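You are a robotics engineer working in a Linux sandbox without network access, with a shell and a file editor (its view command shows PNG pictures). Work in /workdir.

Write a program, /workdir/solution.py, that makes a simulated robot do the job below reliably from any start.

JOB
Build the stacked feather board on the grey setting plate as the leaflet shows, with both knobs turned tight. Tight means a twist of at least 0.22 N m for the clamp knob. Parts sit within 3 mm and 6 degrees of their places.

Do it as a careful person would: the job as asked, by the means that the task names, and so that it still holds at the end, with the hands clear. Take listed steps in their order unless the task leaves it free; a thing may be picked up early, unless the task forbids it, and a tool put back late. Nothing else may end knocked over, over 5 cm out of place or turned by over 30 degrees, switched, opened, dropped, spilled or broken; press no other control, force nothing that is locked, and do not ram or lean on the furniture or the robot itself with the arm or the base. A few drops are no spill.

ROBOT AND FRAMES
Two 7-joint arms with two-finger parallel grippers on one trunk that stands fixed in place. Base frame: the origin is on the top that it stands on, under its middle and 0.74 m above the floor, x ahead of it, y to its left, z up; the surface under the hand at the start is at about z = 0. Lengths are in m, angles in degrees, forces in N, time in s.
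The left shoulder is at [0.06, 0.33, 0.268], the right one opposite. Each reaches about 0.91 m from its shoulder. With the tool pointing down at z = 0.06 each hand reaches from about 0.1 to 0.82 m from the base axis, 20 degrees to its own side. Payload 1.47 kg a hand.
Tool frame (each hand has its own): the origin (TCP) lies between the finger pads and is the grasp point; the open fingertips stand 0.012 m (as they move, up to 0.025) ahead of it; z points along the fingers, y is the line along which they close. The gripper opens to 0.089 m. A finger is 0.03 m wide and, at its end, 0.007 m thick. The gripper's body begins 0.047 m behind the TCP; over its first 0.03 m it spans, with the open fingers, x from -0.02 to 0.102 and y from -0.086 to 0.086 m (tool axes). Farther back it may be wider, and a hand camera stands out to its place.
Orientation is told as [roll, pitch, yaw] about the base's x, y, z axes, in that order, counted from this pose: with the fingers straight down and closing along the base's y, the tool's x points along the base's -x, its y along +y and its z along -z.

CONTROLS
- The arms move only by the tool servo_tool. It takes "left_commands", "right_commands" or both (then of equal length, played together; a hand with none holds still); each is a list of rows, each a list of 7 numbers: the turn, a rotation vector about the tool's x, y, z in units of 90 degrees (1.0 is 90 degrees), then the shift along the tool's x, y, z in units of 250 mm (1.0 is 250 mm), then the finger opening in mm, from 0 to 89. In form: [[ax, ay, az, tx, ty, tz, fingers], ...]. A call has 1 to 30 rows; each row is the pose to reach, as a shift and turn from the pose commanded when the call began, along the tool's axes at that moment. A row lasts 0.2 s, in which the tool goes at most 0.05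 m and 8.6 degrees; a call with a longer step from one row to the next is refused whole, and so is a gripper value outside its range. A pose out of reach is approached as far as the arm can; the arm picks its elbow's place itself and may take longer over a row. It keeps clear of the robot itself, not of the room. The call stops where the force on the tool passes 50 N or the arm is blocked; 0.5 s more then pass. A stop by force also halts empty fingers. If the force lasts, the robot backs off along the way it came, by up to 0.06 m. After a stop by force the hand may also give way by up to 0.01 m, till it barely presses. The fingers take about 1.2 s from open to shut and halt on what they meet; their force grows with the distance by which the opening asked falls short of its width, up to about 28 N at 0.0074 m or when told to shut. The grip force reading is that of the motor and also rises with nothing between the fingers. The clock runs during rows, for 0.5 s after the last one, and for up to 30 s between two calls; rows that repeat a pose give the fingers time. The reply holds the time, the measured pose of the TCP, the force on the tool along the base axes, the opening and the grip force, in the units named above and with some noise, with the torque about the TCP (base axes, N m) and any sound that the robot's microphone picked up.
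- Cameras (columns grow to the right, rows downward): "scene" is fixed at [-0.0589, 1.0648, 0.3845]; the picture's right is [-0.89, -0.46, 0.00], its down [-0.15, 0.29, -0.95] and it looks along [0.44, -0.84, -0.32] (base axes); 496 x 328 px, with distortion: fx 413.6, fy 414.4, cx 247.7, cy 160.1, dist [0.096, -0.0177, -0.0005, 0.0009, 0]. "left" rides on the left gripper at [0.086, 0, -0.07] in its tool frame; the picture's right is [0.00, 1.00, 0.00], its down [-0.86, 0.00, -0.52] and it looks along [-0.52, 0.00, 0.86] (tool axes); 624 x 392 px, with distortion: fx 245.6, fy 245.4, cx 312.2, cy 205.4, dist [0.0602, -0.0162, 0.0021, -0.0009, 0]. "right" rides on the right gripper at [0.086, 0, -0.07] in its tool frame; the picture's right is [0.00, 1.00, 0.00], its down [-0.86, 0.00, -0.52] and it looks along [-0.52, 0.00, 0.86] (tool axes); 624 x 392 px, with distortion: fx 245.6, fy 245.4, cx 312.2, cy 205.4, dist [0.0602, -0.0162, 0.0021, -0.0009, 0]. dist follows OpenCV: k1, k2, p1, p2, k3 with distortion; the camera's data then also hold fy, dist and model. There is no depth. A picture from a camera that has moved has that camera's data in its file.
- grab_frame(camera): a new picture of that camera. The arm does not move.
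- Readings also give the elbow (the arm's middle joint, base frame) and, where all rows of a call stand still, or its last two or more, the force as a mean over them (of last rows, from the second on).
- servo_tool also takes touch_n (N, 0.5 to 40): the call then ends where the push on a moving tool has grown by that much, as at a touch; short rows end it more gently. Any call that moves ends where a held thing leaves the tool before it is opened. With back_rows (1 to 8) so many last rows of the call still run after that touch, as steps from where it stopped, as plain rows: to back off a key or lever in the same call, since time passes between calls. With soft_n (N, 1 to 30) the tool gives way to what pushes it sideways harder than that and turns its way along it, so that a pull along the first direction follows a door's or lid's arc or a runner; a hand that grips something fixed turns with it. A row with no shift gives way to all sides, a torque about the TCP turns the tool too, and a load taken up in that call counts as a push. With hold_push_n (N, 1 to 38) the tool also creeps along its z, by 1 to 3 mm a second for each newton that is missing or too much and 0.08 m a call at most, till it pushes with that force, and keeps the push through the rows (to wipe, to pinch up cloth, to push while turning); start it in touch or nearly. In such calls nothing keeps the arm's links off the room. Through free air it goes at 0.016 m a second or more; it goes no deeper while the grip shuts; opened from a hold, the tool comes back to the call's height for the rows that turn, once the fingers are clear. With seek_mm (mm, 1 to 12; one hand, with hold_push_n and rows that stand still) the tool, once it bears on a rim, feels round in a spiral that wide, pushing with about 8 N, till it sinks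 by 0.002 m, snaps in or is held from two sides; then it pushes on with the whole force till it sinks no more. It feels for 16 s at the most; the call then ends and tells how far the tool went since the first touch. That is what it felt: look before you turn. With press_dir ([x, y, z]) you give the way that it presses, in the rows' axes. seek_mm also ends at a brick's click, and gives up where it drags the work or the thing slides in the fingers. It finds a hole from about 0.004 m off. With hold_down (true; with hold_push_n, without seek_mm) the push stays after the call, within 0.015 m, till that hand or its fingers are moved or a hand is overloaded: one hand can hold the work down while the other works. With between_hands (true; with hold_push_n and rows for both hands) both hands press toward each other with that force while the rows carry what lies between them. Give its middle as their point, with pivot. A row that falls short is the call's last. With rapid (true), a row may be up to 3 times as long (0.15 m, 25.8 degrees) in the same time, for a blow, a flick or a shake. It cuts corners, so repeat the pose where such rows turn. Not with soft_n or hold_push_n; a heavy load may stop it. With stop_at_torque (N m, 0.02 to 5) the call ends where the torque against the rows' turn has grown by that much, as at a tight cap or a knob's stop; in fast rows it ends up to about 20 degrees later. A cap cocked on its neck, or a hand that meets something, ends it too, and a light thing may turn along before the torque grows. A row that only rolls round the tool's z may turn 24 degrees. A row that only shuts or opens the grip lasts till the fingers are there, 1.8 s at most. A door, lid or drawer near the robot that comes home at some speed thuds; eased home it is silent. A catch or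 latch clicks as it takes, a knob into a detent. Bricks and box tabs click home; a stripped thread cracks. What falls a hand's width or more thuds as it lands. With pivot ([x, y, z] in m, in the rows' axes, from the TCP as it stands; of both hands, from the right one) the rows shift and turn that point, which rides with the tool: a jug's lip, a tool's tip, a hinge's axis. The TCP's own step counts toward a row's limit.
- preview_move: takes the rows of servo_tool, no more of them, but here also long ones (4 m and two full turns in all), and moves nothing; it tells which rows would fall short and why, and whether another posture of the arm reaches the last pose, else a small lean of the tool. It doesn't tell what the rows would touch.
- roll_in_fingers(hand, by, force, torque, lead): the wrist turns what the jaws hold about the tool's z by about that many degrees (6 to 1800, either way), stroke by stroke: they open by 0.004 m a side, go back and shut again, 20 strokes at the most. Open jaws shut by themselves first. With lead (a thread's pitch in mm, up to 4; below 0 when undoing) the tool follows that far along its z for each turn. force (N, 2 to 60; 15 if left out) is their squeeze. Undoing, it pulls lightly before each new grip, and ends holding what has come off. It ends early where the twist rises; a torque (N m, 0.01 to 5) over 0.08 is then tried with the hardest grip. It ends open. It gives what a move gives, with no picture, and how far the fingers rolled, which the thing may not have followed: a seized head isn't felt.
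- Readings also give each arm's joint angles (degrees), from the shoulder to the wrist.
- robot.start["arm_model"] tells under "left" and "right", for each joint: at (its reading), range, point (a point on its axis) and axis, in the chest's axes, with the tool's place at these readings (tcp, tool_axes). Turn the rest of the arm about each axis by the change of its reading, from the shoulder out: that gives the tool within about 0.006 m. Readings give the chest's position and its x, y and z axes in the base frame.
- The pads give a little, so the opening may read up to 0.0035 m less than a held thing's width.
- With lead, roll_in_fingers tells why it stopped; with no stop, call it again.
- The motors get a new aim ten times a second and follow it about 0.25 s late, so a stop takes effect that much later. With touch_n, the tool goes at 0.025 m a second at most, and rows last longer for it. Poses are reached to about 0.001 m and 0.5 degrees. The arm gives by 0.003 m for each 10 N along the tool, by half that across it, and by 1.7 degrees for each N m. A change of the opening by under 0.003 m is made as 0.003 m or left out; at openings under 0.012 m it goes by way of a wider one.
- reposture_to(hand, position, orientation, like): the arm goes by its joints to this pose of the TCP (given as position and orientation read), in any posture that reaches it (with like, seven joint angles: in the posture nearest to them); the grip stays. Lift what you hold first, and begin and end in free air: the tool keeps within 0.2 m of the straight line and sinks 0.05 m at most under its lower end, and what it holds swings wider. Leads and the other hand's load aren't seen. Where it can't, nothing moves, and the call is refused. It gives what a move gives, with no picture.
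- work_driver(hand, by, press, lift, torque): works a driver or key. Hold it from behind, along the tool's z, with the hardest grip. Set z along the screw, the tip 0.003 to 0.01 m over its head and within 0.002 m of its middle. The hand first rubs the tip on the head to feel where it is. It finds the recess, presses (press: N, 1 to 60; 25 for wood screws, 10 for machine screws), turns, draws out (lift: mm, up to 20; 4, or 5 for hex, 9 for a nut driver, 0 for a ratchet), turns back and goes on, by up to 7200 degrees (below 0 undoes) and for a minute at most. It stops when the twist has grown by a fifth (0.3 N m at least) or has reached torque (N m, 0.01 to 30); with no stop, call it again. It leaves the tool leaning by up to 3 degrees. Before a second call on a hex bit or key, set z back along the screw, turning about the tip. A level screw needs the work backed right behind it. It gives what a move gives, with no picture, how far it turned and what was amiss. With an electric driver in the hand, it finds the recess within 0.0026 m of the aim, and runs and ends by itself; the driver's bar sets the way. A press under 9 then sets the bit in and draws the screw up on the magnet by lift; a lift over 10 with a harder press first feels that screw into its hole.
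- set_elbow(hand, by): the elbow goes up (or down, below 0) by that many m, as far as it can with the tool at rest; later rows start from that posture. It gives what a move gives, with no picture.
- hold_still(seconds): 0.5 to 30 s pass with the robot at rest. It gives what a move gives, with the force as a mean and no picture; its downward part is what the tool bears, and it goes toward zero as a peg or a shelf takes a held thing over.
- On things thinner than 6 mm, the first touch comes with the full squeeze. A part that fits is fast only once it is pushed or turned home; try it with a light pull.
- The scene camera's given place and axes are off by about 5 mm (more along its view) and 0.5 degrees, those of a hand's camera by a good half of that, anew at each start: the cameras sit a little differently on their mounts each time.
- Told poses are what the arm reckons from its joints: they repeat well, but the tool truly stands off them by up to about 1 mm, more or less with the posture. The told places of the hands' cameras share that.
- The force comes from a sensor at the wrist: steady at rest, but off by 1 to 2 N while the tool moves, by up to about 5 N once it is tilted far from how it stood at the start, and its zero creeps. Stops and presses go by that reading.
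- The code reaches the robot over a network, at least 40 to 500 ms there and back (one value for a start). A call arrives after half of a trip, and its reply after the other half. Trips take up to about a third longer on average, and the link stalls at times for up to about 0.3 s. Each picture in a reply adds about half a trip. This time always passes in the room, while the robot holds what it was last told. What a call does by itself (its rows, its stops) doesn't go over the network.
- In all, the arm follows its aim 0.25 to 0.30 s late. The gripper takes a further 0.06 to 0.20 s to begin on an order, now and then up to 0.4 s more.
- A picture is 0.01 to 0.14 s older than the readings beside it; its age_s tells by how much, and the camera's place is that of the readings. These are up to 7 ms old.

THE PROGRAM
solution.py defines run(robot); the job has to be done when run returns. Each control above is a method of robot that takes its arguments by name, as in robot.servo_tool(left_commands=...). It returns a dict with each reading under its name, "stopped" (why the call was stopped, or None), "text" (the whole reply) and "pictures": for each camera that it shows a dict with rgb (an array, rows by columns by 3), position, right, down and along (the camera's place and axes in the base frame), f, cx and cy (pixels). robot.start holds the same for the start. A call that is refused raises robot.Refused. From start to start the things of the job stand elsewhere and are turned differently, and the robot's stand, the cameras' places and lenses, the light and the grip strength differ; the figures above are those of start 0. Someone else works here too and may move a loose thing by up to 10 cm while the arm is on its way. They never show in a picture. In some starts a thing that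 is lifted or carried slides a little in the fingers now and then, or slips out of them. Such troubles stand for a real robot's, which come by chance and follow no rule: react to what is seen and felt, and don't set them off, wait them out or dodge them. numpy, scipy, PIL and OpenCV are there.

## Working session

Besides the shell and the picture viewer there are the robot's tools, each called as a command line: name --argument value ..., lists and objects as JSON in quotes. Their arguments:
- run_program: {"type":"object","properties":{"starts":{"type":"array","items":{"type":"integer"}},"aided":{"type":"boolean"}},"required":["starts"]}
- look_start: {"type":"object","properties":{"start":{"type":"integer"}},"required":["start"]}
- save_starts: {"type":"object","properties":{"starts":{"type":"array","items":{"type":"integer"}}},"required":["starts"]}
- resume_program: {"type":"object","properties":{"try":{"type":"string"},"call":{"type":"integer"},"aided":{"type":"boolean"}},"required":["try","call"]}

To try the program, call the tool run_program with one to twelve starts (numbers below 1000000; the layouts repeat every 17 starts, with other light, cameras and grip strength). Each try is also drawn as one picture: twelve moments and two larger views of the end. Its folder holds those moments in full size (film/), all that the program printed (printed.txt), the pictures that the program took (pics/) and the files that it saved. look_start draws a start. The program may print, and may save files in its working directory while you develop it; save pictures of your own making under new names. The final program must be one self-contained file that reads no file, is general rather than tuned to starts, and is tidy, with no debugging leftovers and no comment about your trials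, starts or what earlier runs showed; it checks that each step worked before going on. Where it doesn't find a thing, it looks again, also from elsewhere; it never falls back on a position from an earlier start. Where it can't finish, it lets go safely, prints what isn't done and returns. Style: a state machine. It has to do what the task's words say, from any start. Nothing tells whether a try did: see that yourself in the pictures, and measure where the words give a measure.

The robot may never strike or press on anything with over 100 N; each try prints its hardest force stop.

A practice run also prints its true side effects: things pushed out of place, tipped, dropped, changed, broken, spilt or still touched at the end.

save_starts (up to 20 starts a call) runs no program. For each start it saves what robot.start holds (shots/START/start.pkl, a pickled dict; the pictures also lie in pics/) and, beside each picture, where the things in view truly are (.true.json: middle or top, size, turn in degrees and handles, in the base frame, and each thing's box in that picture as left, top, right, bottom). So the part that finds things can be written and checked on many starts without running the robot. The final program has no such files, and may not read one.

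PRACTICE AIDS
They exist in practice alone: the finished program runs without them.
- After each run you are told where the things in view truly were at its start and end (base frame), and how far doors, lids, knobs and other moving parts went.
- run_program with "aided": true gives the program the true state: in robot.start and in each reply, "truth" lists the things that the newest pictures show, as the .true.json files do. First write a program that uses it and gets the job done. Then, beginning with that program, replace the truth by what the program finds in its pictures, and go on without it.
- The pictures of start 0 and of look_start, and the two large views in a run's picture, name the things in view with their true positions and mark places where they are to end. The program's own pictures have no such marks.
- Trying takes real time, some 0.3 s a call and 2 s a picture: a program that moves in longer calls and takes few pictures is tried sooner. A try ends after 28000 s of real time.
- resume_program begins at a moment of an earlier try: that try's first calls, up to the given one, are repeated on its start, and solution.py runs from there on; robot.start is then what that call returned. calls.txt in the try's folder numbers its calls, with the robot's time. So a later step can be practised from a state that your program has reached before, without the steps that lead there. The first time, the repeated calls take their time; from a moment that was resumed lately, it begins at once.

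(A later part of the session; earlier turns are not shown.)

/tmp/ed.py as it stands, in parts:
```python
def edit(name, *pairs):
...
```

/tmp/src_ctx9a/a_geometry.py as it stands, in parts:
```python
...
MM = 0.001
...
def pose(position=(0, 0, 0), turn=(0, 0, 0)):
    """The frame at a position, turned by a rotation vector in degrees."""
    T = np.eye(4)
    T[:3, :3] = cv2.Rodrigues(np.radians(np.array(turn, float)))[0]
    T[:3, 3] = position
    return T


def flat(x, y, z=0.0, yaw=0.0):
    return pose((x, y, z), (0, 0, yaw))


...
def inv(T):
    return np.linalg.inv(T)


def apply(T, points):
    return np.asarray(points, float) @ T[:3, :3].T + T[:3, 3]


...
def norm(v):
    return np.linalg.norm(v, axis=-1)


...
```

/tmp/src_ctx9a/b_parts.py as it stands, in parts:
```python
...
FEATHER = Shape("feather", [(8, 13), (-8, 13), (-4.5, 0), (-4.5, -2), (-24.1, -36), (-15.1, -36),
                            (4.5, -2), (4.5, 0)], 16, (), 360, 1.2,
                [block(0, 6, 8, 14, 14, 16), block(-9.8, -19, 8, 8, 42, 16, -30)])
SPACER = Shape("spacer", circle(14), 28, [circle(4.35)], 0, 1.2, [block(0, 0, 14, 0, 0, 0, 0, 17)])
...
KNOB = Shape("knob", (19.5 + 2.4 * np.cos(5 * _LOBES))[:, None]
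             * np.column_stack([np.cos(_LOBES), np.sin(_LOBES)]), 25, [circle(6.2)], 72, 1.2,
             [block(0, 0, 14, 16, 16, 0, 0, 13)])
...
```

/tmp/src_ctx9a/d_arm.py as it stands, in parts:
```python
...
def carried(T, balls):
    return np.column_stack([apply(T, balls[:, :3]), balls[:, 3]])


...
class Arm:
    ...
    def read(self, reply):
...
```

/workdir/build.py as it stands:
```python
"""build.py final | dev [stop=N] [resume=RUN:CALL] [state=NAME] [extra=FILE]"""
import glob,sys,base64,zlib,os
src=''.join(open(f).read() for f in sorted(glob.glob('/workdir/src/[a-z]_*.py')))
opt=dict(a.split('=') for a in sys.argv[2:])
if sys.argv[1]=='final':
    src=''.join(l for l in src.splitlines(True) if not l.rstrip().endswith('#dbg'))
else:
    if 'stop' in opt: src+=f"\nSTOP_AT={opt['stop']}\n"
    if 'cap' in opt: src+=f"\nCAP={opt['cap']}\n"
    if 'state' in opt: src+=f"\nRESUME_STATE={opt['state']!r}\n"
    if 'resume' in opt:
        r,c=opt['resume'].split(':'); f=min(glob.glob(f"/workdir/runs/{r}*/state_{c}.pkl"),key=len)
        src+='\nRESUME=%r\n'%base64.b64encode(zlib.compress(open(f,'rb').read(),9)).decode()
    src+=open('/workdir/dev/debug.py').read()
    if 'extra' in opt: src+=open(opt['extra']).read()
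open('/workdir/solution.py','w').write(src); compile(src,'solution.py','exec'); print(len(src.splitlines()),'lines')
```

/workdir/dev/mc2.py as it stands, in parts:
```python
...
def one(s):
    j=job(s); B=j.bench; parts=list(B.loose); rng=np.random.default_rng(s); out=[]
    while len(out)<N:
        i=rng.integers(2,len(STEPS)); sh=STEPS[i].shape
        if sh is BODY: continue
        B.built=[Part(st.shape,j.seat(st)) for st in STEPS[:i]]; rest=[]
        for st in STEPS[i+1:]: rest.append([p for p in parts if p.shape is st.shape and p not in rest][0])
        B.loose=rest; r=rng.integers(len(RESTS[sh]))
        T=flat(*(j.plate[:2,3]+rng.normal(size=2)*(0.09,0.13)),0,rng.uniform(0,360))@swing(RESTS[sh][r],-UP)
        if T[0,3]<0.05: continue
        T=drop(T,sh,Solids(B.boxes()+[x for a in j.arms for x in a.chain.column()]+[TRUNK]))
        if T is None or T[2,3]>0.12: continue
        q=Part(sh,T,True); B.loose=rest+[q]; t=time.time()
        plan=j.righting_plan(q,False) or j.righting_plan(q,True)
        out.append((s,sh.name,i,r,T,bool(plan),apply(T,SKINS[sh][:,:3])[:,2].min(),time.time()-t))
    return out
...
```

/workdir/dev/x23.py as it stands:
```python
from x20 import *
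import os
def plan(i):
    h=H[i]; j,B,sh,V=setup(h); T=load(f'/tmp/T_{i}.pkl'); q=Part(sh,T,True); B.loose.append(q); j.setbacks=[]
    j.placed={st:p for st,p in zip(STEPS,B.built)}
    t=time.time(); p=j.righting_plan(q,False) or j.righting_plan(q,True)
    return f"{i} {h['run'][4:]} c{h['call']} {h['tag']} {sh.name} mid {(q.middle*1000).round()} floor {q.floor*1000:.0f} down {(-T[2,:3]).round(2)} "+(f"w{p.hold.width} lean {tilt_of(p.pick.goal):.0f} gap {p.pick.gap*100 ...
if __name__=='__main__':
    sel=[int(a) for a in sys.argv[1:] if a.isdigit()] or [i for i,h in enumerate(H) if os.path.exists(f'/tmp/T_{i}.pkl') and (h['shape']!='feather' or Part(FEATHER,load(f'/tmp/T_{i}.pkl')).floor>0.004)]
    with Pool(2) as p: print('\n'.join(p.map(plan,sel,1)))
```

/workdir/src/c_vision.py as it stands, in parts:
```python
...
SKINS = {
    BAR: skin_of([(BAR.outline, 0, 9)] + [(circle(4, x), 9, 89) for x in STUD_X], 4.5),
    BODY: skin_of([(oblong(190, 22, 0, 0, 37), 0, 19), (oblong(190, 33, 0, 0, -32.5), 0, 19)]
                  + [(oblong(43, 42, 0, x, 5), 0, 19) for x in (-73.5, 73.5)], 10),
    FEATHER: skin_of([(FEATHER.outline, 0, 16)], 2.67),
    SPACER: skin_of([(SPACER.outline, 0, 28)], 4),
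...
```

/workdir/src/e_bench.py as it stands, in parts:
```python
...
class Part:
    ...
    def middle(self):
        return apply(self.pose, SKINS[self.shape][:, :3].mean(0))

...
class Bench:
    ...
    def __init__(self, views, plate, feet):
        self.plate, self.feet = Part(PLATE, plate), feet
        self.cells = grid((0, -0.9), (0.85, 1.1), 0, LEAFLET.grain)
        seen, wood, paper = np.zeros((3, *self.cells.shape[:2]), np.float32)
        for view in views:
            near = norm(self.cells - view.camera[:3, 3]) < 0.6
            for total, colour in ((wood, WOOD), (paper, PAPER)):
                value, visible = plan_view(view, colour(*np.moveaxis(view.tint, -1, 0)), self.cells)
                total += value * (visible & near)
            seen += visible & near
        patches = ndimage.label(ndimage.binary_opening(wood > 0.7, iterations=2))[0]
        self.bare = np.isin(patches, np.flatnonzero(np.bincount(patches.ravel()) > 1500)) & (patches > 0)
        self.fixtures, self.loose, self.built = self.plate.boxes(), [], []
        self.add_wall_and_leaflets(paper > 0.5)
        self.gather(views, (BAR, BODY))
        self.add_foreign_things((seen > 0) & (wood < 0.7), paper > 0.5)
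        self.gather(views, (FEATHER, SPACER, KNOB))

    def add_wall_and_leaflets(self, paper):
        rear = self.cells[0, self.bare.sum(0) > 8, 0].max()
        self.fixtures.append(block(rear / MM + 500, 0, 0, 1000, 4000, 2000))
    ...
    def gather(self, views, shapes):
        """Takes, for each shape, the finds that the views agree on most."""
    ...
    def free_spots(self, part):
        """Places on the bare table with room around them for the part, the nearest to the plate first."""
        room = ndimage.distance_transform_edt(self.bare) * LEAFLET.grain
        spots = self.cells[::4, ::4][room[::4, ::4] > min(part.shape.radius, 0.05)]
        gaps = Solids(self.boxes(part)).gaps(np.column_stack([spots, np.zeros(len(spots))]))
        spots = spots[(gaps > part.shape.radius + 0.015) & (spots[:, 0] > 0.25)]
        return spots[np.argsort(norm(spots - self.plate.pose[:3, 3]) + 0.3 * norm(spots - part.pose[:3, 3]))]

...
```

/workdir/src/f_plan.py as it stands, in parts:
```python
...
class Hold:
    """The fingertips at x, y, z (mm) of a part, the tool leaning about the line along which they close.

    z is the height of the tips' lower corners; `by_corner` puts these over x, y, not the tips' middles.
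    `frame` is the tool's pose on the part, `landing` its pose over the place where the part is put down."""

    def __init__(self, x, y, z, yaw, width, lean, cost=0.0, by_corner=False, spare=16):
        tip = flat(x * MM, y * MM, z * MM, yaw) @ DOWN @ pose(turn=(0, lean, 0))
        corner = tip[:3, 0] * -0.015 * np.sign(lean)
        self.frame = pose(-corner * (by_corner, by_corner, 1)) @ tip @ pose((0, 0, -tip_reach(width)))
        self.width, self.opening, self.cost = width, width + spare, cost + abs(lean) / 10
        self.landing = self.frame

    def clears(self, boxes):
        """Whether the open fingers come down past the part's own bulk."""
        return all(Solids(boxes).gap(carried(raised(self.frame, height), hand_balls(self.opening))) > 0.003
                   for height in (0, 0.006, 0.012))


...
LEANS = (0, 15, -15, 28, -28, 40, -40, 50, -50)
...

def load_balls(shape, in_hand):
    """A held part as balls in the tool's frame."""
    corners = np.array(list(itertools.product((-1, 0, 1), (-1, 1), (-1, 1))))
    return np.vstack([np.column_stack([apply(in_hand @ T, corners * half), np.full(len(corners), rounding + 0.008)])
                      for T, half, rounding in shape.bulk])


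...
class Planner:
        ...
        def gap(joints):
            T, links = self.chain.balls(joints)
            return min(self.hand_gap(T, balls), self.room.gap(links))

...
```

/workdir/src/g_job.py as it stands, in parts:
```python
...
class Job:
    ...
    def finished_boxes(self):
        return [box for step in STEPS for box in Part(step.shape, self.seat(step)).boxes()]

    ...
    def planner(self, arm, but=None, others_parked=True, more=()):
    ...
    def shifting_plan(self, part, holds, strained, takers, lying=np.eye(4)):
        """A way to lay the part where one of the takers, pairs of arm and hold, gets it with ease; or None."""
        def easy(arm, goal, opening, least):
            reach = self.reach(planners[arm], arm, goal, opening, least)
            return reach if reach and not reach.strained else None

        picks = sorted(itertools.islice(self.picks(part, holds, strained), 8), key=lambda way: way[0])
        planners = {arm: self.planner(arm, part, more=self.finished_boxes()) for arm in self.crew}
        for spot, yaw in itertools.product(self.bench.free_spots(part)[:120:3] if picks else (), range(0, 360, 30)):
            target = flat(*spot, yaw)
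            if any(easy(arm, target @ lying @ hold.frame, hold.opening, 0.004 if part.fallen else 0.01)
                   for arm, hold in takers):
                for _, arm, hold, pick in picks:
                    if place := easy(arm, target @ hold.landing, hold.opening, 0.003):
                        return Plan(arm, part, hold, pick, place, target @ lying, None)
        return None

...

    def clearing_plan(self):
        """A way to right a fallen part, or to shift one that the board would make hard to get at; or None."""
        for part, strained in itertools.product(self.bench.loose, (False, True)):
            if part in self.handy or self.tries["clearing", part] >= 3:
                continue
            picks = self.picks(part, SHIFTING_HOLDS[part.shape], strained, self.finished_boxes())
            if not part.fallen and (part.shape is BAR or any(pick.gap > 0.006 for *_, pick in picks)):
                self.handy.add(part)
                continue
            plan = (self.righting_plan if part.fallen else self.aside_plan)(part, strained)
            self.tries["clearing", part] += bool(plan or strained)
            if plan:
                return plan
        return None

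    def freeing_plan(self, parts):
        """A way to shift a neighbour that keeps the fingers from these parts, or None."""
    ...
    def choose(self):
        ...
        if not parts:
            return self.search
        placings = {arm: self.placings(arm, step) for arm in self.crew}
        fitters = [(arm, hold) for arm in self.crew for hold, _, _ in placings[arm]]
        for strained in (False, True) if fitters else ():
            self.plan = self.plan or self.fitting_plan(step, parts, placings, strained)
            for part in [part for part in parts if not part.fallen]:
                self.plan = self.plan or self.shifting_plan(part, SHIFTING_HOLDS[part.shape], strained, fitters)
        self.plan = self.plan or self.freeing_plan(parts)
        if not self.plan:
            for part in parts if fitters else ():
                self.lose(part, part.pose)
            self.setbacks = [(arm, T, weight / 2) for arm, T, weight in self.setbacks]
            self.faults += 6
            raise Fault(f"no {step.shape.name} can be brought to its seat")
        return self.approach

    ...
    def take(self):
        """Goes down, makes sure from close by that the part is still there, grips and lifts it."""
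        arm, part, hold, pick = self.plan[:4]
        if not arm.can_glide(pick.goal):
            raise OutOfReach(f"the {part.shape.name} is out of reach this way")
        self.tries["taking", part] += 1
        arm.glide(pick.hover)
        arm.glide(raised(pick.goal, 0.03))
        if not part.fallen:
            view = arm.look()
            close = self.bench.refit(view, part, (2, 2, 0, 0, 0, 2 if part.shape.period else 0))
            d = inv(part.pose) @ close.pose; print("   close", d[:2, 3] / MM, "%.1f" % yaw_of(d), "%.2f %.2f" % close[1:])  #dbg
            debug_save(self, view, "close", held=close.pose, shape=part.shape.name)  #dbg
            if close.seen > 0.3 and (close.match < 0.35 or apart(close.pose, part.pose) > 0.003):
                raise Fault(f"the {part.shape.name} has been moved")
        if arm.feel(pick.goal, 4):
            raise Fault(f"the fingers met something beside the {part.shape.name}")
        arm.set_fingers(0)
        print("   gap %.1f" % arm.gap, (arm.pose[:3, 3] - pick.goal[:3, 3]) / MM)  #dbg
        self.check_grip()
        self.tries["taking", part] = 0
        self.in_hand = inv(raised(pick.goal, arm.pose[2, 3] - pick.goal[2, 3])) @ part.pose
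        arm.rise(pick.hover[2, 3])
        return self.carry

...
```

View /workdir/v/a.png

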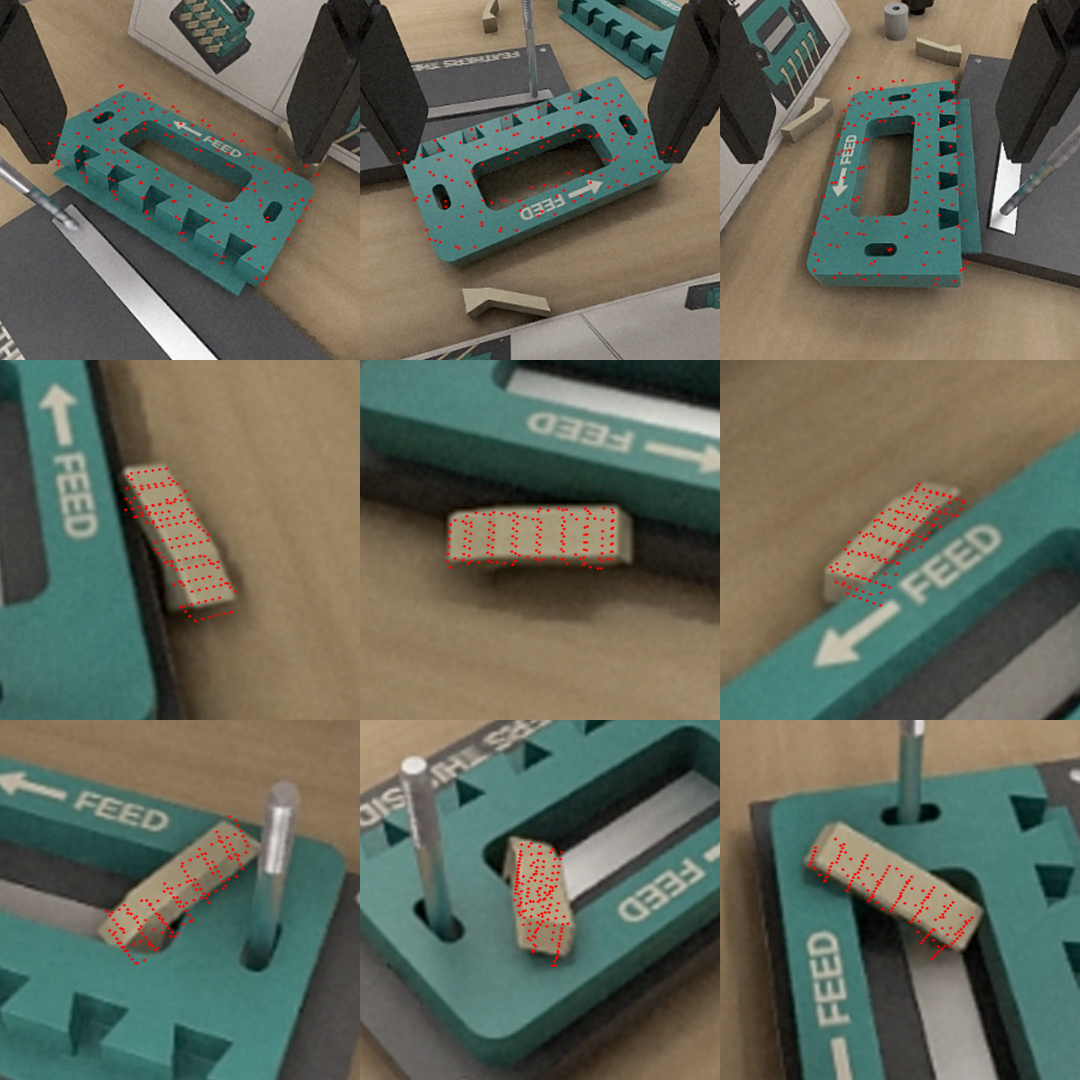

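```bash
cd /workdir; cat dev/mc.py; cat > /tmp/e.py <<'E'
exec(open('/workdir/dev/ed.py').read())
edit('f_plan.py',
'''        self.landing = self.frame
''','''        self.landing, self.exact = self.frame, True
''',
'''def load_balls(shape, in_hand):''','''def pinches(part, lying):
    """Holds near the top of a part, across whatever the jaws meet there, to put it down as it now lies."""
    skin, holds = SKINS[part.shape], []
    points, normals = apply(part.pose, skin[:, :3]) / MM, skin[:, 3:] @ part.pose[:3, :3].T
    for depth, yaw, aside in itertools.product((5, 9, 13), range(0, 360, 15), (0, 9, -9)):
        z = max(points[:, 2].max() - depth, part.floor / MM + 2)
        above = points[:, 2] > z
        axes = flat(*points[above].mean(0), yaw) @ flat(aside, 0)
        along, across, _ = apply(inv(axes), points).T
        met = above & (np.abs(along) < 15)
        ends = np.array([across[met].min(initial=99), across[met].max(initial=-99)])
        if 5 < ends[1] - ends[0] < 64:
            square = min((side * normals[met & (np.abs(across - end) < 1.5)] @ axes[:3, 1]).max()
                         for side, end in zip((-1, 1), ends))
            cost = np.ptp(ends) / 8 + (13 - depth) / 2 + abs(aside) / 3 + 20 * (1 - square)
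            for lean in LEANS[:7]:
                hold = Hold(*apply(axes, (0, ends.mean(), 0))[:2], z, yaw, round(np.ptp(ends)), lean, cost, True, 12)
                hold.frame, hold.exact = inv(part.pose) @ hold.frame, False
                hold.landing = lying @ hold.frame
                holds.append(hold)
    return holds


def load_balls(shape, in_hand):''',
'''    `frame` is the tool's pose on the part, `landing` its pose over the place where the part is put down."""''',
'''    `frame` is the tool's pose on the part, `landing` its pose over the place where the part is put down.
    In a hold that is not `exact` the part may turn as the jaws shut, and prove narrower than `width`."""''')
edit('g_job.py',
'''    def clearing_plan(self):''','''    def pinching_plan(self, part):
        """A way to get a part that no proper hold reaches out onto the open table, or None."""
        lying = flat(*-part.middle[:2], -part.floor) @ part.pose
        holds = pinches(part, lying)
        takers = [(arm, hold) for hold in sorted(holds, key=lambda hold: hold.cost)[:1] for arm in self.crew]
        return self.shifting_plan(part, holds, True, takers, lying)

    def clearing_plan(self):''',
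'''            plan = (self.righting_plan if part.fallen else self.aside_plan)(part, strained)
''','''            plan = (self.righting_plan if part.fallen else self.aside_plan)(part, strained)
            if strained and not plan:
                plan = self.pinching_plan(part)
''',
'''        self.plan = self.plan or self.freeing_plan(parts)
''','''        self.plan = self.plan or self.freeing_plan(parts)
        for part in parts if fitters else ():
            self.plan = self.plan or self.pinching_plan(part)
''',
'''        print("   gap %.1f" % arm.gap, (arm.pose[:3, 3] - pick.goal[:3, 3]) / MM)  #dbg
''','''        print("   gap %.1f" % arm.gap, hold.width, hold.exact, (arm.pose[:3, 3] - pick.goal[:3, 3]) / MM)  #dbg
        if not hold.exact:
            hold.width = round(np.clip(arm.gap, 7, hold.width + 2))
''',
'''            if any(easy(arm, target @ lying @ hold.frame, hold.opening, 0.004 if part.fallen else 0.01)
                   for arm, hold in takers):
''','''            if room.gap(carried(target @ lying, skin)) > 0.015 and any(
                    easy(arm, target @ lying @ hold.frame, hold.opening, 0.004 if part.fallen else 0.01)
                    for arm, hold in takers):
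''',
'''        planners = {arm: self.planner(arm, part, more=self.finished_boxes()) for arm in self.crew}
''','''        planners = {arm: self.planner(arm, part, more=self.finished_boxes()) for arm in self.crew}
        room, skin = planners[self.crew[0]].room_and_foot, SKINS[part.shape][:, :4] * (1, 1, 1, 0)
''')
edit('e_bench.py',
'''        spots = spots[(gaps > part.shape.radius + 0.015) & (spots[:, 0] > 0.25)]''',
'''        spots = spots[(gaps > min(part.shape.radius, 0.05) + 0.015) & (spots[:, 0] > 0.25)]''',
'''        self.gather(views, (FEATHER, SPACER, KNOB))
''','''        self.gather(views, (FEATHER, SPACER, KNOB))
        for part in self.loose:
            self.bare |= norm(self.cells[..., :2] - part.middle[:2]) < part.shape.radius + 0.015
''')
E
python /tmp/e.py; cd dev; sed -i 's/p=j.righting_plan(q,False) or j.righting_plan(q,True)/p=j.righting_plan(q,False) or j.righting_plan(q,True) or j.pinching_plan(q)/; s/f"w{p.hold.width} /f"w{p.hold.width} {p.hold.exact} cost {p.hold.cost:.1f} /' x23.py;  OMP_NUM_THREADS=1 python x23.py 99 108 134 135 145 146 166 167
```

```text
# coverage of the holds for parts moved by up to 10 cm (or laid anywhere), with the board nearly finished
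from lib import *
from multiprocessing import Pool
def debug_state(*a): pass
def job(s):
    d,arms,truth=survey(s); b=load(f'bench{s}.pkl')
    class R(Fake): Refused=KeyError
    j=Job(R(d['start'])); j.plate=b['plate']; j.bench=B=Bench.__new__(Bench)
    B.plate=Part(PLATE,j.plate); B.cells=grid((0,-0.9),(0.85,1.1),0,LEAFLET.grain); B.bare=b['bare']; B.fixtures=b['fixtures']; B.loose=[Part(SN[n],T) for n,T in b['loose']]; B.built=[]
    j.crew=[a for a in j.arms if norm(a.chain.base-j.plate[:2,3])<0.7]
    return j
def one(s):
    j=job(s); B=j.bench; parts=list(B.loose); rng=np.random.default_rng(s); out=[]
    for p in parts:
        last=max(i for i,st in enumerate(STEPS) if st.shape is p.shape)
        B.built=[Part(st.shape,j.seat(st)) for st in STEPS[:last]]
        others=[q for q in parts if q is not p and min(i for i,st in enumerate(STEPS) if st.shape is q.shape)>last]
        for k in range(N):
            for _ in range(30):
                r,a=rng.uniform(0.04,0.1)*(k>0),rng.uniform(0,6.283); T=flat(r*np.cos(a),r*np.sin(a))@p.pose@flat(0,0,0,rng.uniform(-15,15)*(k>0))
                P=apply(T,lift(p.shape.outline,5)); q=Part(p.shape,T); B.loose=others+[q]
                if k==0 or P[:,0].min()>0.02 and Solids(B.boxes(q)+[x for a in j.arms for x in a.chain.column()]+[TRUNK]).gap(np.column_stack([P,0*P[:,0]]))>0.012: break
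            else: continue
            w=next(j.picks(q,SHIFTING_HOLDS[q.shape],False),None) or next(j.picks(q,SHIFTING_HOLDS[q.shape],True),None)
            out.append((s,p.shape.name,k,T,w and (w[2].cost,w[3].gap,bool(w[3].strained))))
    return out
N=8
if __name__=='__main__':
    with Pool(2) as p: R=sum(p.map(one,range(17)),[])
    pickle.dump(R,open('/tmp/mc.pkl','wb'))
    for n in ('mitre bar','body','feather','spacer','knob'):
        for k in (0,1):
            r=[x for x in R if x[1]==n and (x[2]>0)==k]; print(n,'moved'*k,len(r),'none',sum(x[4] is None for x in r),'strained',sum(bool(x[4]) and x[4][2] for x in r))
    if '-v' in sys.argv:
        for x in R:
            if x[4] is None: print(x[:3],x[3][:2,3],round(yaw_of(x[3])))
99 start12 c403 hunt spacer mid [308. 244.  29.] floor 14 down [ 0.99 -0.   -0.11] w28 False cost 7.7 lean 0 gap 3 -> [ 1.  -0.  -0.1] t1
108 start12 c529 hunt spacer mid [307. 245.  27.] floor 11 down [ 0.21 -0.   -0.98] w28 False cost 8.6 lean 28 gap 4 -> [ 0.2 -0.  -1. ] t2
134 start3 c86 hunt body mid [430. 232.  28.] floor 18 down [-0. -0. -1.] w22 True cost 0.0 lean 0 gap 36 -> [-0. -0. -1.] t0
135 start3 c92 examine body mid [434. 232.  28.] floor 18 down [-0. -0. -1.] w22 True cost 0.0 lean 0 gap 39 -> [-0. -0. -1.] t0
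145 start5 c100 hunt feather mid [417. 446.  15.] floor 5 down [ 0.97 -0.23 -0.09] w55 False cost 9.6 lean 15 gap 9 -> [ 1.  -0.2 -0.1] t1
146 start5 c106 examine feather mid [416. 449.  17.] floor 6 down [-0.92  0.28 -0.27] w56 False cost 10.5 lean 15 gap 8 -> [-0.9  0.3 -0.3] t1
166 start7 c155 hunt feather mid [362.  71.  33.] floor 24 down [-0.93  0.34  0.13] NO PLAN t3
167 start7 c161 examine feather mid [360.  73.  34.] floor 19 down [-0.    0.37  0.93] w13 False cost 9.3 lean 15 gap 4 -> [-0.   0.4  0.9] t1
```

```bash
cd /workdir/dev; sed -i 's/plan=j.righting_plan(q,False) or j.righting_plan(q,True)$/plan=j.righting_plan(q,False) or j.righting_plan(q,True) or j.pinching_plan(q)/' mc2.py; python - <<'E'
s=open('mc.py').read()
s=s.replace("            out.append((s,p.shape.name,k,T,w and","            if not w and (x:=j.pinching_plan(q)): w=(0,0,x.hold,x.pick._replace(strained=True))\n            out.append((s,p.shape.name,k,T,w and")
open('mc.py','w').write(s)
E
time OMP_NUM_THREADS=1 python mc2.py | tail -6; time OMP_NUM_THREADS=1 python mc.py -v | cut -c1-100| tail -50
```

```text
feather  124 none 0 by rest [] t 2.9
feather on something 42 none 2 by rest [(4, 2)] t 2.7
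spacer  19 none 0 by rest [] t 0.7
spacer on something 12 none 0 by rest [] t 0.8
knob  31 none 0 by rest [] t 0.9
knob on something 10 none 0 by rest [] t 0.7
mitre bar  17 none 0 strained 0
mitre bar moved 118 none 1 strained 0
body  34 none 0 strained 0
body moved 238 none 1 strained 0
feather  170 none 1 strained 1
feather moved 1190 none 5 strained 10
spacer  34 none 0 strained 0
spacer moved 238 none 1 strained 1
knob  34 none 0 strained 0
knob moved 238 none 0 strained 0
(1, 'feather', 4) [0.236 0.295] -78
(2, 'spacer', 7) [0.592 0.201] 3
(3, 'feather', 4) [0.083 0.245] -73
(4, 'body', 2) [0.12  0.331] 83
(6, 'mitre bar', 7) [0.515 0.249] 91
(6, 'feather', 0) [0.182 0.294] -49
(13, 'feather', 1) [0.164 0.266] -112
(13, 'feather', 3) [0.153 0.269] -135
(13, 'feather', 7) [0.165 0.255] -119
real	0m55.909s
user	1m48.413s
sys	0m0.440s

real	0m43.646s
user	1m24.076s
sys	0m0.302s
```

```bash
cd /workdir; (cd dev; OMP_NUM_THREADS=1 python testplan.py 2>&1 | tail -5); python build.py dev cap=1300
```

```text
12 y0.22 LllrrrrrrlllllLlLlll 4 1
13 y0.22 LllrrrrrrrLllllrRrrr 6 1
14 y0.27 llrrrrrlllrl'LlLlLlll 4 0
15 y0.22 rlrrrrllLllrrrrlll 4 0
16 y0.27 llrrrllllll'llLlLlll 4 0
2021 lines
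```

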